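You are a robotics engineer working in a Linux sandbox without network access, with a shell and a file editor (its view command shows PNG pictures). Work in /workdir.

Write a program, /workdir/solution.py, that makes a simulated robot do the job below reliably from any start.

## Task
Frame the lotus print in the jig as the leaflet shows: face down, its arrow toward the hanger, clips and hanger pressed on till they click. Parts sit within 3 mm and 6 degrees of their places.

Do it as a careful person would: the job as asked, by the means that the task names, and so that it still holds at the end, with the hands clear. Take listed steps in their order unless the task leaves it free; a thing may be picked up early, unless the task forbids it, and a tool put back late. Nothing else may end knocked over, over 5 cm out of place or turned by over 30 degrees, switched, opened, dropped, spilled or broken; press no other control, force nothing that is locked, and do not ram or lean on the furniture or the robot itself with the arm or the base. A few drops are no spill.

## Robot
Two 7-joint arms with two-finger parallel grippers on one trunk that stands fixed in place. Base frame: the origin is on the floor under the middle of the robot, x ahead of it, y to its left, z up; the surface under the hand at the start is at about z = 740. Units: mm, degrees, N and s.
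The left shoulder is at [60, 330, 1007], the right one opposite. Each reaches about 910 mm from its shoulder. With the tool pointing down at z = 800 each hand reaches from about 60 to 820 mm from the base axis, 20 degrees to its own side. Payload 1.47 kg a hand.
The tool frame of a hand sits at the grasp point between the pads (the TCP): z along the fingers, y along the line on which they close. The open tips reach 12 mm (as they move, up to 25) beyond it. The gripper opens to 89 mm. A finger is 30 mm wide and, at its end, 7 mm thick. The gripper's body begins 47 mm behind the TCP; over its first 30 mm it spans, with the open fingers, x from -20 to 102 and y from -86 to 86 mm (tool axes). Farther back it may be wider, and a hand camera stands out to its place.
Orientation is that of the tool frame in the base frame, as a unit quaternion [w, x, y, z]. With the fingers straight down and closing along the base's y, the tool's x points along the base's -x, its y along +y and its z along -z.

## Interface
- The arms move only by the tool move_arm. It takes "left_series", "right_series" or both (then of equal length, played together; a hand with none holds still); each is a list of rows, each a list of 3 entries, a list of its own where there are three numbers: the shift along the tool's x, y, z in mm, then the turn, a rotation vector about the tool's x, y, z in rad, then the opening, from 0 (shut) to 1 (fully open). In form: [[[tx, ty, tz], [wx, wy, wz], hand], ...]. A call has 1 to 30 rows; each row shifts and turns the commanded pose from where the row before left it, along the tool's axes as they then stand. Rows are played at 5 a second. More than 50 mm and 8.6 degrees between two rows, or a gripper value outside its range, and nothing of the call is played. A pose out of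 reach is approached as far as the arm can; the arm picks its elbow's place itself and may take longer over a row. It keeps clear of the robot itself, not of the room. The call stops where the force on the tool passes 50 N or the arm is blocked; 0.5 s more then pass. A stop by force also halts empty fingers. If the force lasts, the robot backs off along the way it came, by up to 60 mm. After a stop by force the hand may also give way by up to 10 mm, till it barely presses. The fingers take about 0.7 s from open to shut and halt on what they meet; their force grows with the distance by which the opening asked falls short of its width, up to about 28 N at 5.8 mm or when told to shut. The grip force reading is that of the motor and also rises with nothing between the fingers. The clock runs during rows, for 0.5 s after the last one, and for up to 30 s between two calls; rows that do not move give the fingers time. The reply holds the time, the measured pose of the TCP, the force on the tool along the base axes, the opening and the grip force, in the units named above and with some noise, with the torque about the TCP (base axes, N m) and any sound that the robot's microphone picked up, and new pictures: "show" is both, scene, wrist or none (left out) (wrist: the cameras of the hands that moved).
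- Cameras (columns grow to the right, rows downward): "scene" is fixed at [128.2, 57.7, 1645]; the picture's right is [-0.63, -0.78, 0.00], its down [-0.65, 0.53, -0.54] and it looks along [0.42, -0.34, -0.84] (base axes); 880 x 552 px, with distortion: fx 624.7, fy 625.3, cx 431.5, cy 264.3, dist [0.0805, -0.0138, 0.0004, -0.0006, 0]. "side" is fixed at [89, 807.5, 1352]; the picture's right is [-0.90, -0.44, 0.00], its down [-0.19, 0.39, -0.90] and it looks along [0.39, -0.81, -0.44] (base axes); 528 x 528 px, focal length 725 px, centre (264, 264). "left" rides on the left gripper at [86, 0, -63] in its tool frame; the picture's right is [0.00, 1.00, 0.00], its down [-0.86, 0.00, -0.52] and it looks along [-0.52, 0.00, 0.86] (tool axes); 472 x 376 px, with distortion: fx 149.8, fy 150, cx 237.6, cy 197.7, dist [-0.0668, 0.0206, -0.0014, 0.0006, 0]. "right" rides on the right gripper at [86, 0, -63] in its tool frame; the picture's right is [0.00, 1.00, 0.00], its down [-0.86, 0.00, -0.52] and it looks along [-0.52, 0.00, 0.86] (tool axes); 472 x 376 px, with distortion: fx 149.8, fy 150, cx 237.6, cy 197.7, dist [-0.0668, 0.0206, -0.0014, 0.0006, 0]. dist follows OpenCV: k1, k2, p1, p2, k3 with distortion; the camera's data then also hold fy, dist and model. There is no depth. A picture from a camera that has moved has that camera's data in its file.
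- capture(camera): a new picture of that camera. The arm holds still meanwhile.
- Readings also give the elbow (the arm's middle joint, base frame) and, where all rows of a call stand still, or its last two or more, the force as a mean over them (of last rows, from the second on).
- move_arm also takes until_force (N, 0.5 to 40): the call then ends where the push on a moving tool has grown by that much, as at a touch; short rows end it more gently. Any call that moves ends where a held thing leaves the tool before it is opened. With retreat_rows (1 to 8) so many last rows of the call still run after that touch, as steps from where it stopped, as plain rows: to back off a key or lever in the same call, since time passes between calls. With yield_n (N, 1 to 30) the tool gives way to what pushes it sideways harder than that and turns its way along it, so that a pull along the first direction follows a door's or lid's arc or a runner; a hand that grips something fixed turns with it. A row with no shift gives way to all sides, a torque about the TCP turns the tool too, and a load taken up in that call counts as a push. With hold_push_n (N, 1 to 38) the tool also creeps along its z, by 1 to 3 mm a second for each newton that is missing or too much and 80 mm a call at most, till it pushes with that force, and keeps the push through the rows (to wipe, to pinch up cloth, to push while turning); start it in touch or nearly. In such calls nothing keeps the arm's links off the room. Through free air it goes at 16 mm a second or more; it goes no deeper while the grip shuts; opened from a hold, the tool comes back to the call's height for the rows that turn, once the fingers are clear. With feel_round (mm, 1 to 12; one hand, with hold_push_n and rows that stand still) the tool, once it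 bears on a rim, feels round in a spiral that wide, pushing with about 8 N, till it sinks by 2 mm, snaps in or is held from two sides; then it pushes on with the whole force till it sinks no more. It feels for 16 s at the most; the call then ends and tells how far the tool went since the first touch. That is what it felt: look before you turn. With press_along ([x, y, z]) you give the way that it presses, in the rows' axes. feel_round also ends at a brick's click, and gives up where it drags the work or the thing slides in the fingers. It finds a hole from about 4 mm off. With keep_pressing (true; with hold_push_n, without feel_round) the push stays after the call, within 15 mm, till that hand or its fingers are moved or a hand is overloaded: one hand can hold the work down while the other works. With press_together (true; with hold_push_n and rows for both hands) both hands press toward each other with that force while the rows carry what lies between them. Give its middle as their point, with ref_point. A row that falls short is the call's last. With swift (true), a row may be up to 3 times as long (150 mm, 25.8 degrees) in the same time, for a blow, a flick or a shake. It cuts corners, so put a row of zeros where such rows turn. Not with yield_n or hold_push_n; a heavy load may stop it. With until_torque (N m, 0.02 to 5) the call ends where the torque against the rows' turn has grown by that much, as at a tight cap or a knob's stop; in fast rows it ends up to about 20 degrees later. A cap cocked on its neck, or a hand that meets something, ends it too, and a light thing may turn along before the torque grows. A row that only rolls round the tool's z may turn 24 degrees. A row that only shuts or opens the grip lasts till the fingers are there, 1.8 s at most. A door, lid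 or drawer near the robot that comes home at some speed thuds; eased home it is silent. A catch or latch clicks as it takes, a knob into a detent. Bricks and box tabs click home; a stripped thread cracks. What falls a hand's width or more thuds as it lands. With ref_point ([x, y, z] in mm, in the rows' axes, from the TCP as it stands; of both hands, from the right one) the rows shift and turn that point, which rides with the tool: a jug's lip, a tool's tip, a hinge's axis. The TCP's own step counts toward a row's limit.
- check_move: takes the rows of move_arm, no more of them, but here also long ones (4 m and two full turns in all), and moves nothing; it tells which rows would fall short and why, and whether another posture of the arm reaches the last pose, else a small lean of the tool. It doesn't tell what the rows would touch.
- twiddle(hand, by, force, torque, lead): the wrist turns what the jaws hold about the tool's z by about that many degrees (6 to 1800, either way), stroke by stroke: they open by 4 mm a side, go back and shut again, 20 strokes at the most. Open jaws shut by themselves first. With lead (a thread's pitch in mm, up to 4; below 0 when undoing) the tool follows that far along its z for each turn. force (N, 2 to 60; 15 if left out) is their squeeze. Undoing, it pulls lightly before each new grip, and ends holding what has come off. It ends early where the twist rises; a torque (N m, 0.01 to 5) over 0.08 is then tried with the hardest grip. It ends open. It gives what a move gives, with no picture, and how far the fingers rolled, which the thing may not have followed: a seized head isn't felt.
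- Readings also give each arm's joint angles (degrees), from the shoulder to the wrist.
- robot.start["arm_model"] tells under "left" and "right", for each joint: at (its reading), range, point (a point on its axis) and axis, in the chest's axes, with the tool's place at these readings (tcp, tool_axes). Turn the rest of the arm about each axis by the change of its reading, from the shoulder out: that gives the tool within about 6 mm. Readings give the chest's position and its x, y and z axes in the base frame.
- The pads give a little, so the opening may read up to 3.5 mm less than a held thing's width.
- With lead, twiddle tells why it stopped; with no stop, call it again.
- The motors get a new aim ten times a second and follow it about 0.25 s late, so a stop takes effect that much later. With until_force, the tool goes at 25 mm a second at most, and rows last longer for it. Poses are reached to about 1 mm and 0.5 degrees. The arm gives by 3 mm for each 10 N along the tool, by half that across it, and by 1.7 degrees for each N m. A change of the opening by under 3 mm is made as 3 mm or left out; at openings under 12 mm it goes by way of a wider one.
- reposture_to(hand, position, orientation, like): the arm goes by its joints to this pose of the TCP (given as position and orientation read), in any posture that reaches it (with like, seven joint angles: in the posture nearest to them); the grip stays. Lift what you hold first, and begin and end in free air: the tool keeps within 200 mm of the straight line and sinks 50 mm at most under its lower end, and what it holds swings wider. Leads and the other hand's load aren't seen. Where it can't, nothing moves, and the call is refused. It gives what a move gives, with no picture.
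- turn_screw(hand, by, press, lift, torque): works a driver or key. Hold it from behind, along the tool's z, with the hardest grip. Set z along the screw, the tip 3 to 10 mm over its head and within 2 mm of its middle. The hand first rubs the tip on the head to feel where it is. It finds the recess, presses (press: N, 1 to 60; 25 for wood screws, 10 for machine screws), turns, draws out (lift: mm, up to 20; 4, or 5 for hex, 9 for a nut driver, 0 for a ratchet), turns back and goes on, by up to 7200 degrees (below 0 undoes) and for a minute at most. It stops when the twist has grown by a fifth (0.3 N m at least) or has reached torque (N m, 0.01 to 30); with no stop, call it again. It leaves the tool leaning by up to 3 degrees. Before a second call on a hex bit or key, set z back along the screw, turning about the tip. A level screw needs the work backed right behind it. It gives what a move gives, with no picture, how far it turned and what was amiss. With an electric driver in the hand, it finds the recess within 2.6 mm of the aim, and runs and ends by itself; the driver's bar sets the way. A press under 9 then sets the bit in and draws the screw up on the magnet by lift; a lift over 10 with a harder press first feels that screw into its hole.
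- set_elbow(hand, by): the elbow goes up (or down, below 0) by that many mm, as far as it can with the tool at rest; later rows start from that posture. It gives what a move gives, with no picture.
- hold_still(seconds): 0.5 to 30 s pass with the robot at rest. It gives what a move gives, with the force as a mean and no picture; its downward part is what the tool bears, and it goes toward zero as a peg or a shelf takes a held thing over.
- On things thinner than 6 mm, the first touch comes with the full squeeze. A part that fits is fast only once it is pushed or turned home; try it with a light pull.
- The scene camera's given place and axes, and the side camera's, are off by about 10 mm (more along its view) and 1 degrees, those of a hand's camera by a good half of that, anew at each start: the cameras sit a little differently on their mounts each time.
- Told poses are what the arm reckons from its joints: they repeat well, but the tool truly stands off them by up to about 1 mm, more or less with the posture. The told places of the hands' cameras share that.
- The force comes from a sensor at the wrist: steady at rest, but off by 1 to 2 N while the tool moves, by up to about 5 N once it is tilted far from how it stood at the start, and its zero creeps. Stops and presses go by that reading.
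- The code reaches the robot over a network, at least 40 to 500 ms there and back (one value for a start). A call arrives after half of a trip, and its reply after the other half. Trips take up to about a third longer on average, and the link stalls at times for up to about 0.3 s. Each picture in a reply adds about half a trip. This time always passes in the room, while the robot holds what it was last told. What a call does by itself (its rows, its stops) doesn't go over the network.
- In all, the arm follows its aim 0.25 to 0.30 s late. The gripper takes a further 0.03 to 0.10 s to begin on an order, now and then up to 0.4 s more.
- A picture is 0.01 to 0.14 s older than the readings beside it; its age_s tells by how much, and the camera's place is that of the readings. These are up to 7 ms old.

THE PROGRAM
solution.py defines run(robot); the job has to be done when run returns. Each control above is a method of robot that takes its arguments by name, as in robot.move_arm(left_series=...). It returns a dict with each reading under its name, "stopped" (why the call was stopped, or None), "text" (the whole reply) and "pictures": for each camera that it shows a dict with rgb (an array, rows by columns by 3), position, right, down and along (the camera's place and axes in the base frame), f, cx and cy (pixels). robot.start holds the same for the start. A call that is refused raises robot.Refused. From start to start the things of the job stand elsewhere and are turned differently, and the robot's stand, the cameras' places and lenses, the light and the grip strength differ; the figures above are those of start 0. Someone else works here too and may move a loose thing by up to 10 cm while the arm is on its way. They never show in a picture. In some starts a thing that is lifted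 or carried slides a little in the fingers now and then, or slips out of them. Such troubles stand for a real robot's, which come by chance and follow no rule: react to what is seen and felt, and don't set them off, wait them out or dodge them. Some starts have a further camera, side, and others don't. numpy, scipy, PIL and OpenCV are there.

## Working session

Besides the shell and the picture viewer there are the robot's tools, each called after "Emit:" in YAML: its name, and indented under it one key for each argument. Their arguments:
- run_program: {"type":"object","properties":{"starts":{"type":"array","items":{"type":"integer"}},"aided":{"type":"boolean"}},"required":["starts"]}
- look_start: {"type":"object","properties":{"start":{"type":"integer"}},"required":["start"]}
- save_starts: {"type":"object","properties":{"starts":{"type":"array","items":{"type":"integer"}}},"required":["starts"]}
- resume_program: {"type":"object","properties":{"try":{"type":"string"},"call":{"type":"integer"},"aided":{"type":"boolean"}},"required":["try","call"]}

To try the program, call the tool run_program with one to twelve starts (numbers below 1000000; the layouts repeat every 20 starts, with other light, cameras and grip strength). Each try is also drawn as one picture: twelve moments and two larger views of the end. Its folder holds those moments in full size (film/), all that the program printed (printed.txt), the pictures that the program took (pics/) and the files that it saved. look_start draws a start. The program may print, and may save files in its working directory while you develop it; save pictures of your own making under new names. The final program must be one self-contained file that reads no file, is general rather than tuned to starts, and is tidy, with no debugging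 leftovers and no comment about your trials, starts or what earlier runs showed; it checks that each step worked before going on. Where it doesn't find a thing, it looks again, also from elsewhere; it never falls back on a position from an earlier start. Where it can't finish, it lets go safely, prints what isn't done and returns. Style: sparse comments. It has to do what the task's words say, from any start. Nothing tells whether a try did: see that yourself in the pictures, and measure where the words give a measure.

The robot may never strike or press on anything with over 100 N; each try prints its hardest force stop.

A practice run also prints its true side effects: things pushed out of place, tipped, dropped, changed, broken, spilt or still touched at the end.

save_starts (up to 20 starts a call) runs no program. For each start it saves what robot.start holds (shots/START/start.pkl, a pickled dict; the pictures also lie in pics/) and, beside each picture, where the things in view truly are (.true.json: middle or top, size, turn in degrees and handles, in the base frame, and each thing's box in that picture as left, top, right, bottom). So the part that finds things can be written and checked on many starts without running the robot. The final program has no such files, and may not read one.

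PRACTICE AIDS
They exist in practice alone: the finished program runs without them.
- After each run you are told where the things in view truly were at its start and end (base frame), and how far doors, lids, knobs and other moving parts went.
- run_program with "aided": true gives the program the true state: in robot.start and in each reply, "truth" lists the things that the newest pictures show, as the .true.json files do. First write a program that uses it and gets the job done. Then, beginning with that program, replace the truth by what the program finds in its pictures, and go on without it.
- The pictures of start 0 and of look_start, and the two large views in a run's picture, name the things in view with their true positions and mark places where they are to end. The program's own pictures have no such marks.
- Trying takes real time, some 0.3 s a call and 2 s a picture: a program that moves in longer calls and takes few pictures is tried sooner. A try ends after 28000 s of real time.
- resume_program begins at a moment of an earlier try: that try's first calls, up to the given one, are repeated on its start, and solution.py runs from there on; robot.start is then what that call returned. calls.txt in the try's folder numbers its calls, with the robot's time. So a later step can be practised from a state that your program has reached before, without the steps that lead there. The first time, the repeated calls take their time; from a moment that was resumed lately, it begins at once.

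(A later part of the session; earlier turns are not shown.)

```bash
cd /workdir; sed -n 1,420p src/p7_steps.py
```

```text
class Job(Bench):
    """The steps of the leaflet."""

    def shove(self, start, end):
        """Lowers the shut fingers beside a thing and pushes it along."""
        arm = self.arm
        arm.travel(shift(z=20) @ start, self.relief(), 0)
        arm.failed.append(start)
        arm.reach(shift(z=-1) @ start, force=1.5, step=1.2)
        above = shift(z=arm.pose[2, 3] - start[2, 3] + 0.4)
        if above[2, 3] < 2.5:
            arm.reach(above @ start, above @ end, force=4, step=2)
        log('shoved', P(start), above[2, 3], (arm.pose - end)[:3, 3], arm.force)  #dbg
        arm.move(shift(*2 * unit((start - end)[:3, 3])) @ arm.pose, settle=0)
        arm.rise(30, 10)

    def free_bar(self, bar, seat):
        """Pushes a bar, or one beside it, so that there is room to grip it."""
        options, ground = [], self.ground(*self.loose)
        for pushed in [other for other in self.bars() if other in self.loose and apart(other.middle, bar.middle) < 130]:
            before = pushed.T
            for start, end, pushed.T in list(bar_pushes(pushed, self.relief(pushed), ground)):
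                grip = self.arm.is_new(start) and next(self.arm.untried(bar_grips(bar, self.jig @ seat, self.relief(bar))), None)
                if grip:
                    cost = apart(start[:3, 3], end[:3, 3]) + abs(inv(grip.in_hand)[0, 3]) + 6 * (BAR_WIDTH + 11 - grip.opening)
                    options.append((cost, start, end, pushed, pushed.T))
            pushed.T = before
        log('free bar', len(options), [round(o[0]) for o in options])  #dbg
        if not options:
            raise Lost(bar, "lies where it cannot be gripped")
        _, start, end, pushed, after = min(options, key=lambda item: item[0])
        self.shove(start, end)
        pushed.T = after
        self.find_fallen_bar(pushed)

    def pick_bar(self, kind, seat):
        """Takes the nearest bar of a kind that can be gripped, after a last look from just above it."""
        for _ in range(3):
            bars = sorted((bar for bar in self.loose if bar.kind == kind), key=lambda bar: apart(bar.middle, self.jig[:3, 3]))
            pairs = ((bar, grip) for bar in bars for grip in self.arm.untried(bar_grips(bar, self.jig @ seat, self.relief(bar))))
            bar, grip = next(pairs, (bars[0], None))
            if grip:
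                break
            self.free_bar(bar, seat)
        else:
            raise Lost(bar, "lies where it cannot be gripped")
        view = self.arm.travel(shift(z=28) @ grip.tool, self.relief(), grip.opening, look=True)
        T, share, _ = fit_pose([view], [bar.body], bar.T, [5, 5, 0.3, 0.3, 0.1, 3], self.scene(bar), radii=(7, 5, 3, 2, 1.5), spacing=3)
        log('bar again', (inv(bar.T) @ T)[:3, 3], rotvec_of(inv(bar.T) @ T), share)  #dbg
        if share < 0.45:
            raise Lost(bar)
        bar.T = T
        self.arm.take(bar, grip._replace(tool=bar.T @ inv(grip.in_hand)))
        return bar

    def hover(self, place):
        """Goes to the pose place(), which hangs on where the jig is, and gives a picture that shows the jig there."""
        for _ in range(3):
            view = self.arm.travel(place(), self.relief(), look=True)
            if self.sight_jig(view):
                return view
            self.find_jig()
        raise Trouble("the jig cannot be made out")

    def sight_held(self, view, *sigmas, **options):
        """Refits the held thing; a sigma is how far it may have slid and turned in tool axes, and later ones must fit clearly better."""
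        held = self.arm.held
        pads = shift(z=tip_reach(held.grip) - 5)

        def in_hand(x):
            return nudge(pads, x) @ inv(pads) @ held.in_hand

        def model(x, view):
            return [(held.body, view.seen(view.tool @ in_hand(x)))]

        fits = [(*fit([view], model, sigma, self.scene(held), start=[0, 0, 0, 0, pitch, 0], **options), rank)
                for rank, sigma in enumerate(sigmas) for pitch in ((0, 8, -8) if rank else (0,))]
        x, share, _, _ = max(fits, key=lambda item: item[1][0] - 0.06 * item[3])
        log('in hand', held.kind, x, np.array([f[1][0] for f in fits]))  #dbg
        if share[0] > 0.35:
            held.in_hand = in_hand(x)
        return share[0] > 0.35

    def lower_bar(self, seat):
        """Lowers the held bar wide of its neighbours, draws it in over the blocks and lays it down."""
        arm, bar = self.arm, self.arm.held

        def at(along, inward, z):
            return self.jig @ seat @ shift(along, inward, z) @ inv(bar.in_hand)

        for places in ((0, 0.2), (0, 1), (1, 0.8), (-1, 0.8)), ((0, 2), (2, 1.2), (-2, 1.2), (0, -1), (0, 0.2)):
            self.sight_held(self.hover(lambda: at(0, -1.5, 24)), [3, 0.7, 0.3, 0.1, 0.1, 0.7], [4, 0.7, 4, 0.3, 8, 0.4], [4, 1, 4, 5, 8, 0.4],
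                            radii=(6, 4, 3, 2, 1.5, 1.2), tinted=False)
            for along, inward in places:
                arm.move(at(along, -1.5, 19), 10)
                arm.touch(at(along, -1.5, 10.5), at(along, inward, 10.5), at(along, inward, -3), force=2.5, step=2)
                log('bar down', (inv(self.jig @ seat) @ arm.pose @ bar.in_hand)[:3, 3], arm.force, arm.reply['right_moment'])  #dbg
                if at(0, 0, 3)[2, 3] <= arm.pose[2, 3] < at(0, 0, 7)[2, 3]:
                    arm.touch(at(along, inward, -3), force=4, step=1)
                    log('bar pressed', (inv(self.jig @ seat) @ arm.pose @ bar.in_hand)[:3, 3], arm.force, arm.reply['right_moment'])  #dbg
                if arm.pose[2, 3] < at(0, 0, 3)[2, 3]:
                    return arm.release(7)
        arm.release(7)
        raise Lost(bar, "does not go down into the jig")

    def lying_at(self, kind, seat):
        """The loose thing of a kind that lies at a seat already, or None."""
        return next((thing for thing in self.loose if thing.kind == kind and np.linalg.norm((thing.T - self.jig @ seat)[:3, 3]) < 3.5), None)

    def seat_bar(self, name):
        kind, seat = BAR_SEATS[name]
        for again in range(3):
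            bar = self.lying_at(kind, seat)
            if again or self.arm.held or bar is None:
                bar = self.arm.held or self.pick_bar(kind, seat)
                self.lower_bar(seat)
            view = self.see(apply(bar.T, (0, 30, 0)), yaw_of(self.jig @ seat) + 90, 170, 0, 0)
            self.sight_jig(view)
            bar.T, share, _ = fit_pose([view], [bar.body], self.jig @ seat, [1, 2, 0.3, 0.2, 0.2, 1], self.scene(bar), tinted=False)
            miss = abs(apply(inv(self.jig @ seat) @ bar.T, bar.body.corners) - bar.body.corners)[:, 1].max()
            log('bar seated', name, (inv(self.jig @ seat) @ bar.T)[:3, 3], rotvec_of(inv(self.jig @ seat) @ bar.T), share, miss)  #dbg
            if share < 0.55:
                raise Lost(bar)
            if miss < 2.5:
                self.loose.remove(bar)
                self.seated[name] = bar, inv(self.jig) @ bar.T
                return
        raise Trouble(f"the {name} does not sit right")

    def grip_sheet(self, name, along=0.0):
        """Takes a sheet in the rack by its top edge."""
        arm, sheet = self.arm, Thing(name, SHEETS[name], None)
        G = hand((along, 0, SHEET_HEIGHT - 13 + tip_reach(THICK[name])), 180)
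        self.sight_rack([arm.travel(shift(z=45) @ sheet_pose(self.rack, name, self.standing[name]) @ G, self.relief(), 44, look=True)])
        sheet.T = sheet_pose(self.rack, name, self.standing[name])
        arm.move(shift(z=18) @ sheet.T @ G)
        arm.take(sheet, Grip(sheet.T @ G, inv(G), THICK[name], 44))
        return sheet

    def draw_sheet(self, name, goal, along, lift):
        """Takes a sheet in the rack and draws it along between its rails."""
        arm, start = self.arm, self.standing[name]
        sheet = self.grip_sheet(name, along)
        before = arm.pose
        try:
            arm.reach(shift(z=lift) @ before, shift(*self.rack[:3, 0] * (goal - start) + lift * Z) @ before, force=4, step=5)
        finally:
            self.standing[name] = start + (arm.pose - before)[:3, 3] @ self.rack[:3, 0]
        log('slid', name, goal, self.standing[name], arm.force)  #dbg
        return sheet

    def slide_sheet(self, name, goal, lean=0):
        """Moves a sheet along its rails, and leaves it leaning a little to one side."""
        arm = self.arm
        sheet = self.draw_sheet(name, goal, np.clip(10 - SHEET_X - (self.standing[name] + goal) / 2, -65, 65), 1.5)
        arm.move(shift(*self.rack[:3, 1] * 4 * lean - 1.5 * Z) @ arm.pose @ turn(X * 2 * lean), settle=0)
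        arm.release(44 - sheet.grip)
        arm.rise(25, 12)

    def slides_for(self, points, margin):
        """Where to slide the sheets that stand in the way of some points (rack axes), and at what cost."""
        litter = np.concatenate([apply(inv(self.rack) @ part.T, WIRES[part.kind]) for part in self.loose if part.kind in PARTS])
        cost, slides = 0, {}
        for name, now in self.standing.items():
            near = points[(abs(points[:, 1] - SLOTS[name]) < margin) & (points[:, 2] < SHEET_HEIGHT + 8), 0] - SHEET_X
            back, forward = near.max(initial=-np.inf) + SHEET_HALF + 0.7 * margin, near.min(initial=np.inf) - SHEET_HALF - 0.7 * margin
            if forward < now < back:
                track = litter[abs(litter[:, 1] - SLOTS[name]) < 4, 0] - SHEET_X
                goals = [min(back + 15, self.room[name])] * int(back < self.room[name]) + [max(forward - 8, -FORWARD)] * int(forward > -FORWARD)
                price, slides[name] = min([(1 + abs(goal) / 100 + 2 * (abs(track - goal) < SHEET_HALF + 2).any(), goal) for goal in goals], default=(np.inf, now))
                cost += price
        return cost, slides

    def pinch_plans(self, part):
        """Yields (cost, slides, None) for the grips of a part that the sheets can be cleared for."""
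        tried = set()
        for grip in self.arm.untried(part_grips(part, self.relief(part, False), self.rack[:3, 0], lambda in_hand: False)):
            if grip.tool[:3, :3].round(2).tobytes() not in tried:
                tried.add(grip.tool[:3, :3].round(2).tobytes())
                points = np.r_[finger_points(grip.opening), housing_points(grip.opening)]
                cost, slides = self.slides_for(apply(inv(self.rack) @ grip.tool, np.r_[points, points - 15 * Z, points - 30 * Z]), 13)
                yield cost + len(tried) / 10, slides, None

    def rake_plans(self, part):
        """Yields (cost, slides, stroke) for drawing a part along its lane with one of the open fingers."""
        corners, relief = apply(inv(self.rack) @ part.T, part.body.corners), self.relief(part, False)
        x, y, _ = corners.mean(0)
        lane = np.clip(60 * round(y / 60), -120, 120)
        for (way, goal), yaw, aside, width in itertools.product(((-1, -50), (1, 90)), (90, 270), (0, 1, -1, 2, -2), (WIDE, 70, 50)):
            start = way * ((way * corners[:, 0]).min() - 3 + width / 2)
            T = hand((start, lane + aside, 4.5 + tip_reach(width)), yaw)
            if way * (goal - x) > 10 and relief.gap(self.rack @ T, finger_points(width), 2) > 2 and strain(self.rack @ T) < 1:
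                end = shift(goal - x + 3 * way) @ T
                cost, slides = self.slides_for(np.concatenate([apply(U, housing_points(width)) for U in (T, end)]), 6.5)
                wide = relief.gap(self.rack @ T, finger_points(width), 3) > 2
                yield cost + 2 + way / 2 + abs(aside) / 10 - wide, slides, (T, end, width)

    def make_room(self, part):
        """Slides sheets along their rails, and a part along its lane, so that the hand can get at it; tells whether there was a way."""
        cost, slides, stroke = min([*self.pinch_plans(part), *self.rake_plans(part)], key=lambda plan: plan[0], default=(np.inf, {}, None))
        log('make room', apply(inv(self.rack), part.middle), cost, slides, stroke and (P(stroke[0]), P(stroke[1]), stroke[2]))  #dbg
        if cost == np.inf:
            return False
        for name, goal in slides.items():
            self.slide_sheet(name, goal, np.sign(SLOTS[name] - apply(inv(self.rack), part.middle)[1]))
        if stroke:
            self.rake(part, *stroke)
        return True

    def rake(self, part, start, end, width):
        arm = self.arm
        self.sight_rack([arm.travel(self.rack @ shift(z=140) @ start, self.relief(), width, look=True)])
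        arm.reach(self.rack @ shift(z=26) @ start, step=5)
        arm.reach(self.rack @ start, force=2.5, step=2)
        above = (inv(self.rack) @ arm.pose - start)[2, 3]
        if above < 3:
            arm.reach(self.rack @ shift(z=2 * above) @ end, force=4, step=5)
            part.T = shift(*(arm.pose - self.rack @ start)[:2, 3]) @ part.T
        log('raked', above, (inv(self.rack) @ arm.pose - end)[:3, 3], arm.force)  #dbg
        arm.rise(135, 15, settle=0)

    def set_down(self):
        """Lays the held small part on the empty board, as near to upright as the wrist can tip it."""
        arm, part = self.arm, self.arm.held
        relief, options = self.relief(), []
        pitch, _ = tipping(part.kind, part.in_hand)
        points = np.r_[arm.load(), finger_points(part.grip), finger_points(part.grip + 10)]
        for x, y, yaw in itertools.product((-70, -20, 30), (-50, 0), range(0, 360, 20)):
            spot, T = apply(self.board, (x, y, 0)), hand((0, 0, 0), yaw, pitch)
            T = shift(*(spot - apply(T, part.in_hand[:3, 3]))[:2], spot[2] - apply(T, points)[:, 2].min()) @ T
            crowd = sum(apart(thing.middle, spot) < 45 for thing in self.loose if thing is not part)
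            if relief.gap(T, housing_points(part.grip + 10), 8) > 3:
                options.append((crowd + max(strain(T), strain(shift(z=40) @ T)) + apart(spot, SHOULDER) / 1000 + abs(wrist_turn(T)) / 900, T))
        if not options:
            raise Trouble(f"there is no room to lay the {part.kind} down")
        T = min(options, key=lambda item: item[0])[1]
        arm.travel(shift(z=14) @ T, relief, settle=0)
        arm.reach(shift(z=-4) @ T, force=1.5, step=2)
        log('set down', part.kind, pitch, _, arm.pose[2, 3] - T[2, 3], arm.force)  #dbg
        arm.release(12)
        arm.rise(25, 8)
        self.loose.remove(part)
        self.loose.insert(0, part)

    def seat_poses(self, part, in_hand, seat, relief):
        """The easy tool poses, best first, that have a held part at its seat."""
        poses = [self.jig @ seat @ turn(Z * flip) @ inv(in_hand) for flip in ((0, 180) if part.kind == "key" else (0,))]
        return sorted((T for T in poses if strain(T) < 0.8 and relief.gap(T, housing_points(26), 4) > 0), key=strain)

    def choose(self, kind, grips):
        """A loose part of a kind that can be gripped, or else a part that is in the way of one."""
        for look in None, self.find_parts, lambda: self.look_round(self.jig[:3, 3], kind), lambda: self.look_round(self.board[:3, 3], kind):
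            if look:
                look()
            wanted = [part for part in self.loose if part.kind == kind]
            beside = [part for part in self.loose if part.kind in PARTS and part.kind != kind and any(apart(part.middle, other.middle) < 45 for other in wanted)]
            for parts in wanted, beside:
                for part in parts:
                    if next(grips(part), None):
                        return part
                for part in parts:
                    self.inspect(part)
                    if next(grips(part), None) or self.standing and self.make_room(part):
                        return part
            if wanted and look:
                raise Trouble(f"no {kind} can be reached")
        raise Trouble(f"no {kind} is to be found")

    def fetch(self, kind, seat):
        """Gets a part into the hand so that it can go to its seat, setting it upright on the board first if need be."""
        arm = self.arm

        def grips(part):
            relief = self.relief(part)
            return arm.untried(part_grips(part, relief, self.rack[:3, 0], lambda in_hand: part.kind == kind and self.seat_poses(part, in_hand, seat, relief)))

        for _ in range(7):
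            part = self.choose(kind, grips)
            self.inspect(part)
            grip = next(grips(part), None)
            if grip is None:
                continue
            log('pinch', part.kind, P(part.T), grip[2:], np.round(yaw_and_lean(grip.tool)[0]), yaw_and_lean(grip.tool)[1], grip.in_hand[:3, 3])  #dbg
            view = arm.travel(grip.tool @ shift(z=-30), self.relief(), grip.opening, look=True)
            if view.shows(part.middle, self.scene(part)):
                evidence, area, _ = Patch(view, part.kind, part.middle, self.scene(part)).evidence(part.T)
                log('last look', part.kind, evidence / (area + 1), area)  #dbg
                if evidence < 0.1 * area:
                    raise Lost(part)
            arm.take(part, grip)
            arm.move(arm.pose @ shift(z=-30), 12, 0)
            if grip.direct:
                return part
            self.set_down()
        raise Trouble(f"no {kind} comes to lie so that it can be gripped")

    def aim_part(self, seat):
        """Shows the camera the held part over its seat; gives that seat, as seen, and the tool pose that has the part in it."""
        arm, part = self.arm, self.arm.held
        key = part.kind == "key"
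        mark = shift(z=6 if key else -7)
        for _ in range(2):
            poses = self.seat_poses(part, part.in_hand, seat, self.relief())
            if not poses:
                break
            around = apply(self.jig @ seat @ mark, 1.2 * POCKET.corners if key else np.c_[disc(0, 0, 5.5, 8), np.full(8, 3)])
            for back, height in (0, 26), (7, 26), (7, 33), (14, 33), (20, 40):
                T = shift(*height * Z - back * unit(poses[0][:3, 0] * (1, 1, 0))) @ poses[0]
                if in_sight(apply(T, MOUNT[:3, 3]), around, [(part.body, T @ part.in_hand)]):
                    break
            view = arm.travel(T, self.relief(), look=True)
            if not self.sight_held(view, [1.5, 0.4, 0.01, 0.01, 0.01, 0.3], spacing=1.5):
                break
            if key:
                found = find_pocket(view, self.jig @ seat @ mark, self.things())
            else:
                found = find_pin(view, apply(self.jig @ seat, mark[:3, 3]), [(part.body, part.T)])
                found = None if found is None else flat(*found, yaw_of(self.jig @ seat))
            if found is not None:
                log('seat', part.kind, back, height, (inv(self.jig @ seat) @ found @ inv(mark))[:3, 3], yaw_of(inv(self.jig @ seat) @ found))  #dbg
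                goals = [found @ inv(mark) @ turn(Z * flip) @ inv(part.in_hand) for flip in (0, 180)]
                return inv(self.jig) @ found @ inv(mark), min(goals, key=lambda T: np.linalg.norm(rotvec_of(inv(arm.pose) @ T)))
            self.find_jig()
        return None, None

    def feel_in(self, goal):
        """Dabs the held part down round a tool pose till it sinks into its pocket or onto its pin; tells whether it did."""
        arm, part = self.arm, self.arm.held
        key = part.kind == "key"
        rim, inside = (11.6, 9.0) if key else (4.5, -1.0)
        sight = apply(goal, MOUNT[:3, 3]) - apply(goal, part.in_hand[:3, 3])
        level, slant = flat(*goal[:3, 3], bearing(sight)), np.hypot(*sight[:2]) / sight[2]
        arm.move(shift(z=rim + 9) @ goal, 10, 2)
        arm.zero = arm.force  #dbg
        top, dabs = rim, []
        for _ in range(20):
            # What is lower in the hand than it was taken to be is also farther from the camera.
            slid = np.array([0.85 * slant * (top - rim), 0])
            bottom = max(top - 2.3, inside)
            spot = likeliest_spot(np.mean(self.offsets[key], 0) + slid, dabs, bottom)
            T = shift(*level[:3, :2] @ spot) @ goal
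            arm.touch(shift(z=top + 2.5) @ T, shift(z=top - rim - 1) @ T, force=4.5, step=1.2)
            dabs.append(apply(inv(level), arm.pose[:3, 3]))
            log('dab', part.kind, spot, dabs[-1], arm.force - arm.zero, arm.reply['right_moment'])  #dbg
            if dabs[-1][2] < bottom:
                self.offsets[key].append(dabs[-1][:2] - slid)
                log('entered', part.kind, len(dabs), dabs[-1], top, slant, yaw_and_lean(goal))  #dbg
                return True
            top = max(dab[2] for dab in dabs[-4:])
            arm.rise(top + 3 - dabs[-1][2], settle=0)
        return False

    def sight_part(self, part, seat):
        """Measures a part that should be in its seat, from two sides; gives its pose in the seat's axes, or None."""
        along = yaw_of(self.jig @ seat)
        views = [self.see(apply(self.jig @ seat, part_middle(part.kind)), yaw, 105, 25, 10)
                 for yaw in sorted((along + 45 + 90 * np.arange(4)) % 360, key=lambda yaw: abs(yaw - 180))[:2]]
        fits = [fit_pose(views, [part.body], self.jig @ seat @ turn(Z * yaw), [1.5, 1.5, 0.5, 0.3, 0.3, 6], self.scene(part), spacing=1.5) for yaw in (0, 8, -8, 18, -18)]
        T, share, _ = max(fits, key=lambda item: item[1])
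        log('seated', part.kind, (inv(self.jig @ seat) @ T)[:3, 3], rotvec_of(inv(self.jig @ seat) @ T), share, _, [(round(yaw_of(inv(self.jig @ seat) @ f[0]), 1), round(f[1], 2)) for f in fits])  #dbg
        return inv(self.jig @ seat) @ T if share > 0.45 else None

    def twist(self, part, seat, angle):
        """Turns a clip or the hanger on its pin."""
        arm = self.arm
        yaw = min(yaw_of(self.jig @ seat) + 180 * np.arange(2), key=lambda yaw: strain(hand(apply(self.jig, seat[:3, 3]), yaw)) + abs(wrap(yaw - 180)) / 900)
        T = hand(apply(self.jig @ seat, (0, 0, tip_reach(14) - 2)), yaw)
        arm.travel(shift(z=22) @ T, self.relief(), 26)
        arm.reach(T)
        arm.jaws(0)
        arm.play(line(arm.pose, arm.pose @ turn(Z * -angle), degrees=3), 1)
        log('twisted', angle, arm.width, arm.force, arm.reply['right_moment'])  #dbg
        arm.jaws(26)
        arm.rise(25, 12, settle=0)

    def start_part(self, kind, seat):
        """Gets a part into its pocket or onto its pin and lets it go; gives the part and its seat as seen."""
        arm = self.arm
        part = arm.held or self.fetch(kind, seat)
        for _ in range(2):
            seen, goal = self.aim_part(seat)
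            if goal is not None and self.feel_in(goal):
                arm.release(7)
                arm.rise(25, 10, settle=0)
                part.T = self.jig @ seen
                return part, seen
        self.set_down()
        raise Trouble(f"the {kind} does not find its place")

    def align(self, part, seat):
        """Turns a clip or the hanger on its pin till it points the right way; once pressed on, it turns no more."""
        for limit in 2, 2.5, 3, 4:
            T = self.sight_part(part, seat)
            if T is None or np.linalg.norm(T[:3, 3] - Z) > 3:
                raise Lost(part, "is not on its pin")
            if abs(yaw_of(T)) < limit:
                return
            self.twist(part, seat, -yaw_of(T))
        raise Lost(part, "does not turn on its pin")

    def seat_part(self, name):
        arm, (kind, seat) = self.arm, PART_SEATS[name]
        arm.clicked, seen = False, seat
        part = self.lying_at(kind, seat)
        if part is None or arm.held:
            part, seen = self.start_part(kind, seat)
        if kind != "key" and not arm.clicked:
            self.align(part, seen)
        height = self.feel_height(apply(seen, (0, 0, HALF_HEIGHT[kind])), above=14)
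        log('height', name, height)  #dbg
        if height < 3.5 if kind != "key" else height > 1:
            before = arm.pose[2, 3]
            arm.push(20 if kind == "key" else 34)
            height += arm.pose[2, 3] - before
        arm.rise(25, 12, settle=0)
        if height > 1.8 and not arm.clicked or height < -4:
            raise Lost(part, "has not gone home")
        self.loose.remove(part)
```

```bash
cd /workdir; sed -n 420,690p src/p7_steps.py
```

```text
        self.loose.remove(part)
        self.seated[name] = part, seen
        if kind != "key" and not arm.clicked:
            self.doubts.append(f"the {name} has not clicked")

    def pick_sheet(self, name):
        """Takes a sheet out of the rack, low and leaning toward the jig, round the front of those in between."""
        arm, between = self.arm, [other for other in self.standing if SLOTS[other] > SLOTS[name]]
        flip = self.sight_print() if name == "print" else np.eye(4)
        for other in between:
            if self.standing[other] < self.room[other] - 8:
                self.slide_sheet(other, self.room[other])
        goal = min([-10] + [self.standing[other] - 2 * SHEET_HALF - 14 for other in between])
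        sheet = self.draw_sheet(name, goal if goal > -FORWARD else -10, -22, 15)
        slid = self.standing.pop(name)
        grip, sheet.in_hand = inv(sheet.in_hand), sheet.in_hand @ flip
        way = [sheet_pose(self.rack, name, slid) @ shift(0, y, z) @ turn(X * -lean) @ grip for y, z, lean in ((0, 26, 5), (10, 32, LEAN))]
        if between and slid > goal + 8:
            arm.rise(30, 8)
            return
        arm.play(line(arm.pose, way[0], 8) + line(*way, 15))
        if between:
            arm.move(shift(*self.rack[:3, 1] * (SLOTS["mount"] + 10 - SLOTS[name])) @ way[1], 35, 0)

    def sight_print(self):
        """How the print in the rack is turned from face toward the jig and arrow away from the robot."""
        T = sheet_pose(self.rack, "print", self.standing["print"])
        for side in -100, 70, -140:
            views = [self.see(apply(T, (0, side, 0)), 180, 220, 50, 10)]
            for flip, lean in itertools.product(SHEET_FLIPS, (0, 4, -4)):
                if shows_arrow(views, T @ turn(X * lean) @ flip):
                    return flip
        raise Trouble("the print's arrow is not to be seen")

    def landing(self, name, in_hand):
        """The jig's axes, turned so that a sheet's held edge ends toward y; the sheet's half sizes and its tool pose from its foot's corner."""
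        tool = lying(name) @ inv(in_hand)
        quarters = round((bearing(-tool[:3, 2]) - 90) / 90)
        size = np.roll([SHEET_HALF, SHEET_HEIGHT / 2], quarters)
        return turn(Z * 90 * quarters), size, inv(turn(Z * 90 * quarters) @ shift(*-size, THICK[name] / 2) @ turn(X * -90)) @ tool

    def lower_sheet(self, level):
        """Stands the held sheet aslant in the rebate, one corner first, and lets it down on one finger."""
        arm, sheet = self.arm, self.arm.held
        turned, size, grip = self.landing(sheet.kind, sheet.in_hand)
        (wall_x, wall_y), upright = size + 1, np.cos(np.radians(LEAN))
        dip = np.degrees(np.arcsin(21 / (2 * size[0] - 12) / upright))

        def standing(x, y, z, dip):
            return self.jig @ turned @ shift(x, y, z) @ turn(X * -LEAN) @ turn(Y * -dip) @ grip

        def corner():
            return inv(self.jig @ turned) @ arm.pose @ inv(grip)

        # The first sheet's corner comes down inside the lip, on the jig's floor.
        inset, sunk = (13, LIP) if level == LIP else (10, 0)
        x, y = inset - wall_x, inset - wall_y
        self.hover(lambda: standing(x, y, BAR_HEIGHT + 16, dip))
        arm.move(standing(x, y, level + 11, dip), 8, 0)
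        arm.touch(standing(x, y, level - sunk - 8, dip), force=1.5, step=1)
        floor = corner()[2, 3] + sunk
        log('sheet corner', sheet.kind, corner()[:3, 3] - (x, y, level - sunk), arm.force, arm.reply['right_moment'])  #dbg
        arm.move(standing(x, y, floor + 2, dip))
        found = arm.touch(standing(-wall_x - 9, y, floor + 2, dip), force=1.5, step=0.8)
        log('sheet wall', found, corner()[:3, 3] - (-wall_x, y, level), arm.force, arm.reply['right_moment'])  #dbg
        x = corner()[0, 3] + 1.2 - (BAR_HEIGHT - level - 2) / upright * np.tan(np.radians(dip))
        arm.play([standing(x, y, floor + 1.5, angle) for angle in np.linspace(dip, 3.5, 4)[1:]])
        found = arm.play([standing(x, y, floor + 1.5, angle) for angle in np.arange(3, -6, -0.45)], until_force=1.2)
        dip = np.degrees(np.arcsin(corner()[2, 0] / upright)) + 0.6
        log('sheet level', found, dip, corner()[:3, 3] - (-wall_x, y, level), arm.force, arm.reply['right_moment'])  #dbg
        arm.move(standing(x, y, floor + 1.5, dip))
        found = arm.touch(standing(x, -wall_y - 6, floor + 1, dip), force=1.5, step=0.8)
        log('sheet foot', found, corner()[:3, 3] - (-wall_x, -wall_y, level), arm.force, arm.reply['right_moment'])  #dbg
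        arm.held = None
        for width in 14, 26, 40:
            arm.jaws(width)
        frame, radius = self.jig @ turned, 2 * size[1] - 15
        tip = min(apply(inv(frame) @ arm.pose, [(0, side * 20, tip_reach(40)) for side in (1, -1)]), key=lambda point: point[2])
        angles = np.linspace(np.arctan2(tip[2] - level, tip[1] + wall_y), np.arcsin((BAR_HEIGHT + 6.5 - level) / radius), 9)[1:]
        way = [(tip[0], radius * np.cos(a) - wall_y, level + radius * np.sin(a)) for a in angles]
        way += [(tip[0], y, way[-1][2]) for y in np.linspace(way[-1][1], wall_y + 12, 9)[1:]]
        poses = [shift(*frame[:3, :3] @ (point - tip)) @ arm.pose for point in way]
        lifts = np.maximum(1.5 - self.relief().gap(poses, finger_points(40), 5), 0)
        arm.play([shift(z=lift) @ T for lift, T in zip(lifts, poses)], 1)
        arm.rise(30)
        self.seated[sheet.kind] = sheet, shift(z=level) @ lying(sheet.kind)

    def sheet_grip(self, sheet, relief):
        """A way to take a fallen sheet from which it can be laid, or None."""

        def can_lay(in_hand):
            turned, size, grip = self.landing(sheet.kind, in_hand)
            return strain(self.jig @ turned @ shift(*-size, BAR_HEIGHT) @ turn(X * -LEAN) @ grip) < 1

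        return next((pair for pair in sheet_grips(sheet, relief, can_lay) if self.arm.is_new(pair[0].tool)), None)

    def scoop_sheet(self, sheet, grip, risen):
        """Puts one finger under a fallen sheet's edge, lifts that till the sheet lies along the pads, and shuts them."""
        arm = self.arm
        arm.travel(grip.tool @ shift(z=-30), self.relief(), grip.opening)
        arm.failed.append(grip.tool)
        if not arm.reach(grip.tool, force=2.5, step=2) and np.linalg.norm((arm.pose - grip.tool)[:3, 3]) > 3:
            raise Lost(sheet, "has something in its way")
        arm.jaws(0)
        log('scoop shut', arm.width, arm.force, arm.reply['right_moment'])  #dbg
        arm.move(risen, 6, 2)
        log('scooped', arm.width, arm.force, arm.reply['right_moment'])  #dbg
        if not grip.width / 3 < arm.width < grip.width + 2:
            arm.jaws(grip.opening)
            raise Lost(sheet, "was missed by the fingers")
        arm.failed.pop()
        self.loose.remove(sheet)
        arm.held, sheet.grip, sheet.in_hand = sheet, grip.width, grip.in_hand
        arm.rise(30, 10)

    def sheet_pushes(self, sheet, relief):
        """Yields pushes, best first, that bring a fallen sheet into the rebate, or else an edge of it over a gap."""
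        ground, foot, options = self.ground(), grid(shift(), (-88, 89), (-63, 64), 3.5).reshape(-1, 3), []
        level = sheet.T @ inv(lying(sheet.kind))
        level = level @ turn(X * 180 * (level[2, 2] < 0))
        off = inv(self.jig) @ sheet.T @ inv(lying(sheet.kind))
        for E, half in SHEET_EDGES:
            way = unit(-(sheet.T @ E)[:3, 2] * (1, 1, 0))
            if abs(off[:2, 3]).max() < 40 and abs(yaw_of(off)) < 15 and off[2, 2] > 0:
                excess = (self.jig[:3, 3] - sheet.middle) @ way + half * abs(off[1, 0])
                options += [(-excess / 100, E, half, excess + 3)] * int(excess > 0.3)
            before = ground.resting(level, foot)
            for distance in range(4, 90, 4):
                T = ground.resting(shift(*way * distance) @ level, foot)
                if T[2, 3] > before[2, 3] + 1.8 or self.is_in_way(T, foot):
                    break
                moved, before = Thing(sheet.kind, sheet.body, T @ inv(level) @ sheet.T), T
                if distance % 12 == 0 and self.sheet_grip(moved, relief):
                    options.append((distance, E, half, distance + 3))
                    break
        for _, E, half, distance in sorted(options, key=lambda item: item[0]):
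            push = edge_push(sheet, E, half, distance, relief)
            if push and self.arm.is_new(push[0], 2):
                yield push

    def is_in_way(self, T, points):
        """Whether a standing sheet is in the way of some points."""
        return any(SHEET_ROOM.distance(sheet_pose(self.rack, name, slid), apply(T, points) + 3 * Z).min() < 0 for name, slid in self.standing.items())

    def regain_sheet(self, sheet, level):
        """Gets a fallen sheet back into the hand, unless it can be pushed into the rebate."""
        seat = shift(z=level) @ lying(sheet.kind)
        for _ in range(6):
            if sheet not in self.loose:
                return
            off = apply(inv(self.jig) @ sheet.T, sheet.body.corners) - apply(seat, sheet.body.corners)
            if abs(off).max() < 4.5 and off[:, 2].max() < 3.5:
                self.loose.remove(sheet)
                self.seated[sheet.kind] = sheet, seat
                return
            relief = self.relief(sheet)
            grip = self.sheet_grip(sheet, relief)
            log('fallen sheet', off.mean(0), grip and (P(grip[0].tool), P(grip[1]), inv(grip[0].in_hand)[:3, 3]))  #dbg
            if grip:
                return self.scoop_sheet(sheet, *grip)
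            push = next(self.sheet_pushes(sheet, relief), None)
            if push is None:
                break
            self.shove(*push)
            sheet.T = shift(*(self.arm.pose - push[0])[:2, 3] * 0.8) @ sheet.T
            self.find_sheet(sheet)
        raise Lost(sheet, "cannot be taken up again")

    def lay_sheet(self, name):
        level = LIP + sum(THICK[layer] for layer in LAYERS[:LAYERS.index(name)])
        for sheet in [thing for thing in self.loose if thing.kind == name]:
            self.regain_sheet(sheet, level)
        if name in self.standing:
            self.pick_sheet(name)
        if self.arm.held:
            self.lower_sheet(level)
        sheet, seat = self.seated[name]
        view = self.see(self.jig[:3, 3], 180, 200, 0, 0, 0)
        self.sight_jig(view)
        sheet.T, top = self.jig @ seat, level + THICK[name]
        there = sheet_evidence([view], name, np.array([sheet.T]), 4, ())[0]
        heights = [self.feel_height((end * (REBATE_X - 24), end * (REBATE_Y - 11), top), above=BAR_HEIGHT + 14 - top) for end in (1, -1)]
        log('sheet heights', name, np.array(heights), there, name == "print" and shows_arrow([view], sheet.T))  #dbg
        if max(heights) > 2.5 or there < 0.4 or name == "print" and not shows_arrow([view], sheet.T):
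            del self.seated[name]
            raise Lost(sheet, "does not lie flat in the rebate")

    def recover(self, trouble):
        if not self.arm.held:
            self.arm.move(self.arm.pose @ shift(z=-35), 15)
        if isinstance(trouble, Lost):
            thing = trouble.thing
            if thing.kind in PARTS:
                self.loose.remove(thing)
                self.look_round(thing.middle, thing.kind)
            elif thing.kind in SHEETS:
                self.find_sheet(thing)
            else:
                self.find_fallen_bar(thing)

    def attempt(self, step, *arguments):
        """Does a step, with a few more tries after a trouble; tells whether it is done."""
        trouble = None
        for _ in range(7):
            try:
                if trouble:
                    self.recover(trouble)
                step(*arguments)
                return True
            except Trouble as error:
                trouble = error
                print(*arguments, error)
                log(traceback.format_exc())  #dbg
        return False

    def survey(self):
        self.arm.park_left()
        self.calibrate()
        self.find_rack()
        self.find_bars()
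        self.find_parts()

    def assemble(self):
        """Does the steps in the leaflet's order, as far as they can be done."""
        keys = [name for name, (kind, _) in PART_SEATS.items() if kind == "key"]
        steps = [(self.seat_bar, name) for name in BAR_SEATS] + [(self.seat_part, name) for name in keys]
        steps += [(self.lay_sheet, name) for name in LAYERS] + [(self.find_parts,)] + [(self.seat_part, name) for name in PART_SEATS]
        for step, *name in steps:
            if name and name[0] in self.seated:
                continue
            ckpt(self, name[0] if name else "parts")  #dbg
            if not self.attempt(step, *name):
                self.let_go()
                if step != self.seat_part:
                    return

    def let_go(self):
        """Lays whatever the hand holds on the board."""
        arm = self.arm
        if arm.held:
            relief, over = self.relief(), shift(*self.board[:2, 3] - apply(arm.pose, arm.load().mean(0))[:2]) @ arm.pose
            poses = [shift(x, y) @ over for x in (0, -50) for y in range(-120, 121, 15)]
            T = min((shift(z=12 - relief.hand_gap(T, arm.width + 30, 4, arm.load())) @ T for T in poses), key=lambda T: T[2, 3] + 20 * strain(T))
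            arm.travel(T, relief)
            arm.reach(shift(z=-25) @ T)
            arm.release(30)
            arm.move(arm.pose @ shift(z=-40), 10)

    def undone(self):
        return [f"the {name} is not in place" for name in (*BAR_SEATS, *LAYERS, *PART_SEATS) if name not in self.seated] + self.doubts


def run(robot):
    job = Job(robot)
    if RESUME: restore(job, RESUME)  #dbg
    try:
        if RESUME: job.survey = lambda: 0  #dbg
        if job.attempt(job.survey):
            job.assemble()
    except Exception as error:
        print("Stopped:", error)
        log(traceback.format_exc())  #dbg
    for last in job.let_go, lambda: job.arm.rise(max(1000 - job.arm.pose[2, 3], 0), 20):
        try:
            last()
        except Trouble as error:
            print(error)
    print("Not done: " + "; ".join(job.undone()) if job.undone() else "The print is framed.")
    job.arm.look(); log('real', time.time() - D.t0, job.undone())  #dbg
```

```bash
cd /workdir; cat src/p6_job.py
```

```text
# Seats in the jig's axes.
BAR_SEATS = {"right bar": ("long bar", flat(0, -SHORT, 0)), "left bar": ("long bar", flat(0, SHORT, 0, 180)),
             "near bar": ("plain short bar", flat(-LONG, 0, 0, -90)), "far bar": ("pinned short bar", flat(LONG, 0, 0, 90))}
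CORNERS = {"near right": (-1, -1), "near left": (-1, 1), "far right": (1, -1), "far left": (1, 1)}
PART_SEATS = {f"{name} key": ("key", flat(x * (LONG - 14), y * (SHORT - 14), BAR_HEIGHT - 6, -45 * x * y)) for name, (x, y) in CORNERS.items()}
PART_SEATS |= {f"{name} clip": ("clip", flat(x * 45, y * (SHORT - PIN_INSET), BAR_HEIGHT + 7, -90 * y)) for name, (x, y) in CORNERS.items()}
PART_SEATS["hanger"] = "hanger", flat(LONG - PIN_INSET, 0, BAR_HEIGHT + 7)
LAYERS = ("pane", "mount", "print", "backing")
LIP, REBATE_X, REBATE_Y = 4.0, LONG - BAR_WIDTH, SHORT - BAR_WIDTH
FORWARD, LEAN = 135.0, 35.0
BOARD = Body([box(-155, 155, -140, 140, -BOARD_HEIGHT, 0)])
LEAFLET = Body([box(190 + 10 * k, 600, -420, 420, -12, 17.3 * k + 5) for k in range(17)])
WALL = Body([box(-600, 600, -700, -335, -8, 900)])
SHEET_ROOM = Body([box(-SHEET_HALF - 1.5, SHEET_HALF + 1.5, -6, 6, 0, SHEET_HEIGHT + 1)])


class Bench:
    """What is known of the things on the table, and the looks that keep it up to date."""

    def __init__(self, robot):
        self.arm = Arm(robot)
        self.jig = self.rack = self.board = self.front = None
        self.standing, self.room, self.loose, self.seated = dict.fromkeys(SLOTS, 0.0), {}, [], {}
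        self.variations = itertools.cycle([(0, 0), (-40, 10), (40, -10)])
        self.offsets, self.doubts = {True: [(0, 0)] * 2, False: [(-0.5, 0)] * 2}, []

    def fixtures(self):
        scene = [(JIG_BASE, self.jig), (JIG_BLOCKS, self.jig)]
        return scene + ([] if self.rack is None else [(PLATE, self.rack), (RAILS, self.rack)])

    def things(self, without=None):
        for thing, seat in self.seated.values():
            thing.T = self.jig @ seat
        if self.arm.held:
            self.arm.held.T = self.arm.pose @ self.arm.held.in_hand
        things = self.loose + [thing for thing, _ in self.seated.values()]
        return [(thing.body, thing.T) for thing in things if thing is not without]

    def standing_sheets(self):
        return [(SHEETS[name], sheet_pose(self.rack, name, slid)) for name, slid in self.standing.items() if self.rack is not None]

    def scene(self, without=None):
        """All that can hide a thing."""
        return self.fixtures() + self.standing_sheets() + self.things(without)

    def bars(self, without=None):
        return [thing for thing in self.loose + [thing for thing, _ in self.seated.values()] if "bar" in thing.kind and thing is not without]

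    def ground(self, *without):
        """All that a loose thing may lie on."""
        scene = self.fixtures() + [(thing.body, self.jig @ seat) for thing, seat in self.seated.values() if thing.kind not in PARTS]
        scene += [(bar.body, bar.T) for bar in self.bars() if bar in self.loose and bar not in without]
        return Relief(scene + ([] if self.board is None else [(BOARD, self.board)]), self.jig[2, 3] - JIG_FLOOR)

    def relief(self, without=None, sheets=True):
        """All that the hand must keep clear of."""
        if self.jig is None:
            return Relief([(LEAFLET, shift(450, -260, TABLE + JIG_FLOOR))], TABLE + 160)
        scene = self.fixtures() + self.things(without if self.arm.held is None else self.arm.held)
        scene += [(PIN, thing.T @ shift(x, PIN_INSET, BAR_HEIGHT)) for thing in self.loose + [thing for thing, _ in self.seated.values()]
                  if thing is not without and thing is not self.arm.held for x in PINS.get(thing.kind, ())]
        if self.rack is None:
            scene += [(Body([box(-200, 200, -600, -160, 0, 130)]), self.jig), (LEAFLET, shift(*self.jig[:3, 3]))]
        else:
            scene += [(SHEET_ROOM, sheet_pose(self.rack, name, slid)) for name, slid in self.standing.items() if sheets]
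            scene += [(WALL, shift(*self.rack[:3, 3])), (LEAFLET, shift(min(self.jig[0, 3], self.rack[0, 3]), self.rack[1, 3] + 270, self.jig[2, 3]))]
        if self.board is not None:
            scene.append((BOARD, self.board))
        return Relief(scene, self.jig[2, 3] - JIG_FLOOR + (30 if self.board is None else 0))

    def see(self, target, yaw, height, back=40, pitch=5, width=WIDE):
        """Takes a picture of a target from about there, or from as near to that as the arm goes easily."""
        relief, options = self.relief(), []
        for swing, nearer in itertools.product((0, 20, -20, 45, -45), (0, 40, -40, 80, 120)):
            T = viewpoint(target + nearer * unit((SHOULDER - target) * (1, 1, 0)), yaw + swing, height, back, pitch)
            lift = max(12 - relief.hand_gap(T, width, 8, self.arm.load()), 0)
            T = shift(z=lift) @ T
            options.append((abs(swing) + abs(nearer) + lift + 200 * max(strain(T) - 0.5, 0), T))
        return self.arm.travel(min(options, key=lambda item: item[0])[1], relief, None if self.arm.held else width, look=True)

    def feel_height(self, point, yaw=180, above=14, below=4):
        """Lowers the shut fingers on a point of the jig; gives how far above it they touch."""
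        arm, T = self.arm, self.jig @ hand(np.asarray(point) + Z * tip_reach(0), yaw)
        arm.travel(shift(z=above) @ T, self.relief(), 0, 2)
        arm.zero = arm.force
        arm.touch(shift(z=-below) @ T)
        return arm.pose[2, 3] - T[2, 3]

    def calibrate(self):
        """Finds the jig, and on it how the camera sits on the hand."""
        for y in -260, -100, -420, -260:
            self.jig = None
            self.jig = rough_jig([self.see(np.array([490, y, TABLE]), 180, 400, 20, 15)])
            if self.jig is None:
                continue
            stations = (180, 230, 40, 15, WIDE), (120, 220, 50, 10, 40), (65, 170, 50, -5, WIDE), (215, 140, 60, 0, 16), (270, 160, 40, 0, WIDE)
            self.jig = fit_camera_and_jig([self.see(self.jig[:3, 3], *station) for station in stations])
            if self.jig is not None:
                height = self.feel_height((0, 0, 0))
                log('floor', P(self.jig), height)  #dbg
                self.arm.rise(40)
                if abs(height) < 3:
                    self.jig = shift(z=height) @ self.jig
                    return
        raise Trouble("the jig is not to be found")

    def sight_jig(self, view):
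        """Refits the jig in a picture; tells whether it is still about where it was."""
        for radii in (2, 1.5, 1.2), (5, 3, 2, 1.5, 1.2):
            jig, share, tried = fit_jig([view], self.jig, self.fixtures()[2:] + self.standing_sheets() + self.things(), radii)
            log('jig', (inv(self.jig) @ jig)[:3, 3], share, tried)  #dbg
            if share > (0.8 if radii[0] == 2 else 0.55) and tried > 40:
                self.jig = jig
                return True
        return False

    def find_jig(self):
        for yaw in 180, 230, 130:
            view = self.see(self.jig[:3, 3], yaw, 300, 50, 10)
            if self.sight_jig(view):
                return
            before, rough = self.jig, rough_jig([view], self.standing_sheets() + [(thing.body, thing.T) for thing in self.loose])
            for self.jig in nearby(flat(*rough[:2, 3], before[2, 3], yaw_of(rough)), 4) if rough is not None else ():
                if self.sight_jig(view):
                    return
            self.jig = before
        raise Trouble("the jig is not to be found")

    def find_rack(self):
        for y, yaw in (-280, 180), (-200, 220), (-340, 150):
            views = [self.see(self.jig[:3, 3] + (dx, y, 0), yaw + swing, 360, 60, 10) for dx, swing in ((0, 0), (-90, 40))]
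            rack = find_rack(views, self.jig, self.standing)
            if rack is not None:
                self.rack = rack
                return
        raise Trouble("the rack is not to be found")

    def sight_rack(self, views):
        """Refits the rack in some pictures; if it has been moved, finds it anew and gives up the step."""
        rack, share, tried = fit_rack(views, self.rack, self.standing, self.fixtures()[:2] + self.things(), (4, 3, 2, 1.5, 1.2))
        log('rack', (inv(self.rack) @ rack)[:3, 3], share, tried)  #dbg
        if share < 0.4 and tried > 40:
            self.find_rack()
            raise Trouble("the rack has been moved")
        self.rack = rack

    def find_bars(self):
        kinds = [kind for name, (kind, _) in BAR_SEATS.items() if name not in self.seated]
        halves = [LONG if kind == "long bar" else SHORT for kind in kinds]
        for dy, swing in (0, 0), (-90, -50), (50, 30):
            views = [self.see(self.jig[:3, 3] + (dx, y + dy, 0), yaw + swing, height, back, 10)
                     for dx, y, yaw, height, back in ((0, 290, 200, 330, 70), (-20, 260, 270, 280, 40))]
            found = find_bars(views, self.jig, halves)
            if len(found) == len(halves):
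                break
        else:
            raise Trouble("a bar is not to be found")
        found.sort(key=lambda item: (-item[0], pin_contrast(views, item[1])))
        self.loose = [thing for thing in self.loose if thing.kind in PARTS] + [Thing(kind, BARS[half], T) for kind, (half, T) in zip(kinds, found)]
        if self.board is None:
            middles = [bar.middle for bar in self.loose if bar.kind not in PARTS]
            self.board = flat(*np.median(middles, 0)[:2], self.jig[2, 3] - JIG_FLOOR + BOARD_HEIGHT, np.median([wrap(yaw_of(T), 180) for _, T in found]))
        for bar in self.bars():
            if bar in self.loose and abs(bar.T[2, 3] - self.board[2, 3]) < 3:
                bar.T = flat(*bar.T[:2, 3], self.board[2, 3], yaw_of(bar.T))

    def feel_bar(self, bar, poses):
        """Touches a bar's top, and takes of its likely poses the one that agrees best."""
        spot = (22, 12, BAR_HEIGHT)
        felt = apply(bar.T, spot)[2] + self.feel_height(apply(inv(self.jig) @ bar.T, spot), 90 + yaw_of(inv(self.jig) @ bar.T) % 180, 18, 16)
        self.arm.rise(30)
        _, T = max(poses, key=lambda item: item[0] - abs(apply(item[1], spot)[2] - felt) / 20)
        log('felt bar', felt, P(T), felt - apply(T, spot)[2])  #dbg
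        bar.T = shift(z=felt - apply(T, spot)[2]) @ T

    def find_fallen_bar(self, bar):
        """Looks for a bar round the place where it was last, and for the loose bars that it may have struck."""
        for swing in 0, 50, -50:
            views = [self.see(np.r_[bar.middle[:2], self.jig[2, 3]], yaw + swing, height, 60, 10) for yaw, height in ((170, 280), (260, 230))]
            self.sight_jig(views[0])
            seats = [self.jig @ seat for name, (kind, seat) in BAR_SEATS.items() if kind == bar.kind and name not in self.seated]
            self.loose.remove(bar)
            poses = fallen_bar_poses(views, bar, self.ground(), self.scene(), seats)
            self.loose.append(bar)
            if not poses:
                continue
            bar.T = poses[0][1]
            for other in [other for other in self.bars(bar) if other in self.loose and apart(other.middle, bar.middle) < 170]:
                ground = self.ground(other, bar)
                score, T = settle_bar(views, other.body, other.T, ground, self.scene(other))
                other.T = T if score > 0.5 else (fallen_bar_poses(views, other, ground, self.scene(other)) + [(0, other.T)])[0][1]
            if apart(bar.middle, self.jig[:3, 3]) < 125:
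                self.feel_bar(bar, poses)
            return
        self.find_bars()

    def find_in_slot(self, sheet):
        """Tells whether a lost sheet stands in its slot."""
        middle = apply(self.rack, (SHEET_X - 20, SLOTS[sheet.kind], 0))
        views = [self.see(middle + y * Y, 180 + y / 4, 260, 50, 10) for y in (-110, 40, 110)]
        slid, share = find_in_slot(views, sheet.kind, self.rack, self.fixtures() + self.standing_sheets())
        if share > 0.45:
            self.loose.remove(sheet)
            self.standing[sheet.kind] = slid
        return share > 0.45

    def find_sheet(self, sheet):
        """Looks for a sheet round the place where it was last: lying, leaning or in its slot."""
        name, level = sheet.kind, self.rack[2, 3]
        railed = self.standing.pop(name, None) is not None
        self.loose = [thing for thing in self.loose if thing is not sheet] + [sheet]
        if railed and self.find_in_slot(sheet):
            return
        yaw, ground, foot = bearing(sheet.T[:, 0]), self.ground(), grid(shift(), (-88, 89), (-63, 64), 6).reshape(-1, 3)
        for swing, spread, least in (0, 1, 0.5), (35, 1.5, 0.4), (-35, 2.2, 0.25):
            views = [self.see(np.r_[sheet.middle[:2], level] + y * Y, 180 + swing + y / 4, 270, 50, 10) for y in (-120, -10, 100)]
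            self.sight_jig(views[2])
            places = grid(shift(*sheet.middle[:2]), (-30 * spread, 31 * spread), (-120 * spread, 71 * spread), 10).reshape(-1, 3)
            starts = [ground.resting(flat(*place, yaw + 7 * spread * k), foot) @ lying(name) for place in places for k in range(-3, 4)]
            starts += [flat(*place + level * Z, yaw_of(self.rack)) @ turn(X * lean) for place in places for lean in range(-40, 41, 8)]
            T, evidence = find_sheet(views, name, starts, self.standing_sheets())
            if evidence > least:
                break
        else:
            if not railed and self.find_in_slot(sheet):
                return
            raise Lost(sheet, "is not to be found")
        turned = [T @ flip for flip in SHEET_FLIPS if name == "print" and shows_arrow(views, T @ flip)]
        sheet.T = turned[0] if turned else T @ SHEET_FLIPS[int(name == "print" and T[2, 1] < 0 and tilt_of(T) > 45)]
        slid = inv(sheet_pose(self.rack, name)) @ T
        log('sheet found', name, P(inv(self.jig) @ sheet.T @ inv(lying(name))), P(slid), len(turned))  #dbg
        if tilt_of(slid) < 9 and abs(slid[1:3, 3]).max() < 6:
            self.loose.remove(sheet)
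            self.standing[name] = slid[0, 3]

    def find_parts(self):
        """Looks for the loose small parts round the rack."""
        yaw, (dx, dy) = yaw_of(self.rack), next(self.variations)
        if self.standing:
            stations = [(SHEET_X, y, 180, 235, 20, 10) for y in (140, 60, 0, -60, -150)]
        else:
            stations = [(SHEET_X, y, 180, 200, 30, 5) for y in (130, 0, -140)]
        stations += [(-100, -130, 130, 200, 50, 5), (-120, 0, 200, 200, 20, 5), (-110, 120, 270, 200, 50, 5)]
        views = [self.see(apply(self.rack, (x + dx, y + dy, 0)), yaw + swing, *rest) for x, y, swing, *rest in stations]
        self.loose = [thing for thing in self.loose if thing.kind not in PARTS or apply(inv(self.rack), thing.middle)[1] > 200]
        self.sight_rack(views)
        self.front = self.front or table_front(views, self.rack)
        self.room = self.room or {name: room_behind(views, self.rack, name, self.scene()) for name in self.standing}
        for kind in COUNTS:
            self.collect(views, kind, grid(self.rack, (-235, 200), (-250, 200), 2))

    def look_round(self, place, kind):
        """Looks for a small part that has gone astray near a place."""
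        place = np.r_[place[:2], self.jig[2, 3]]
        views = [self.see(place, yaw, height, 50, 5) for yaw, height in ((130, 210), (230, 210), (290, 260))]
        self.collect(views, kind, grid(shift(*place), (-160, 160), (-160, 160), 2))

    def collect(self, views, kind, points):
        """Adds to the loose things the likeliest parts of a kind that the views show, as many as are missing."""
        known = self.loose + [thing for thing, _ in self.seated.values()]
        wanted = COUNTS[kind] - sum(thing.kind == kind for thing in known)
        scene, ground, found = self.scene(), self.ground(), []
        points = points[(points[..., 0].max(1) > self.front) & (points[..., 0].mean(1) < min(self.jig[0, 3], self.rack[0, 3]) + 195)]
        points[..., 2] = ground.height(points) + 6
        for strength, point in spot_parts(views, kind, points, self.standing_sheets()):
            if sum(score > 0.55 for score, _ in found) >= wanted or strength < (0.3 if kind == "clip" else 0.2):
                break
            if any(thing.kind in PARTS and thing.body.distance(thing.T, point) < 8 for thing in known + [part for _, part in found]):
                continue
            T, sure = find_part(views, kind, point, scene, ground)
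            if sure > LEAST_SURE[kind]:
                found.append((strength * sure, Thing(kind, PARTS[kind], T)))
        self.loose += [part for _, part in sorted(found, key=lambda item: -item[0])[:wanted]]

    def inspect(self, part):
        """Measures a small part from close by, from two sides."""
        relief, point, options = self.relief(), part.middle, []
        hiding = self.standing_sheets() + self.fixtures()
        for yaw, pitch, back in itertools.product(range(0, 360, 20), (0, 15), (45, 15)):
            T = viewpoint(point, yaw, 115, back, pitch)
            lift = max(10 - relief.hand_gap(T, WIDE), 0)
            T = shift(z=lift) @ T
            eye = apply(T, MOUNT[:3, 3])
            if strain(T) < 0.8 and in_sight(eye, point + [(0, 0, 3), (9, 0, 3), (-9, 0, 3), (0, 9, 3), (0, -9, 3)], hiding):
                options.append((lift + 0.2 * pitch + 0.3 * (45 - back) + 20 * strain(T), unit(point - eye), T))
        if not options:
            raise Trouble(f"the {part.kind} is out of sight")
        now = wrist_turn(self.arm.pose)
        first = min(options, key=lambda item: item[0] + 0.08 * abs(wrist_turn(item[2]) - now))
        second = min(options, key=lambda item: item[0] + 150 * abs(np.linalg.norm(item[1] - first[1]) - 0.5)
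                     + 0.08 * abs(wrist_turn(item[2]) - wrist_turn(first[2])))
        views = [self.arm.travel(T, relief, WIDE, look=True) for _, _, T in (first, second)]
        ground = self.ground()
        points = grid(shift(*point), (-30, 31), (-30, 31), 1.5)
        points[..., 2] = ground.height(points) + 6
        spots = [spot for strength, spot in spot_parts(views, part.kind, points, self.standing_sheets()) if strength > 0.3]
        fits = []
        for spot in [point] + sorted(spots, key=lambda spot: apart(spot, point))[:2]:
            fits.append(find_part(views, part.kind, spot, self.scene(part), ground))
            if fits[-1][1] > 0.8:
                break
        T, sure = max(fits, key=lambda item: item[1])
        if sure < 0.85 * LEAST_SURE[part.kind]:
            raise Lost(part)
        part.T = T @ turn(X * 180) if part.kind == "key" and T[2, 2] < 0 else T
```

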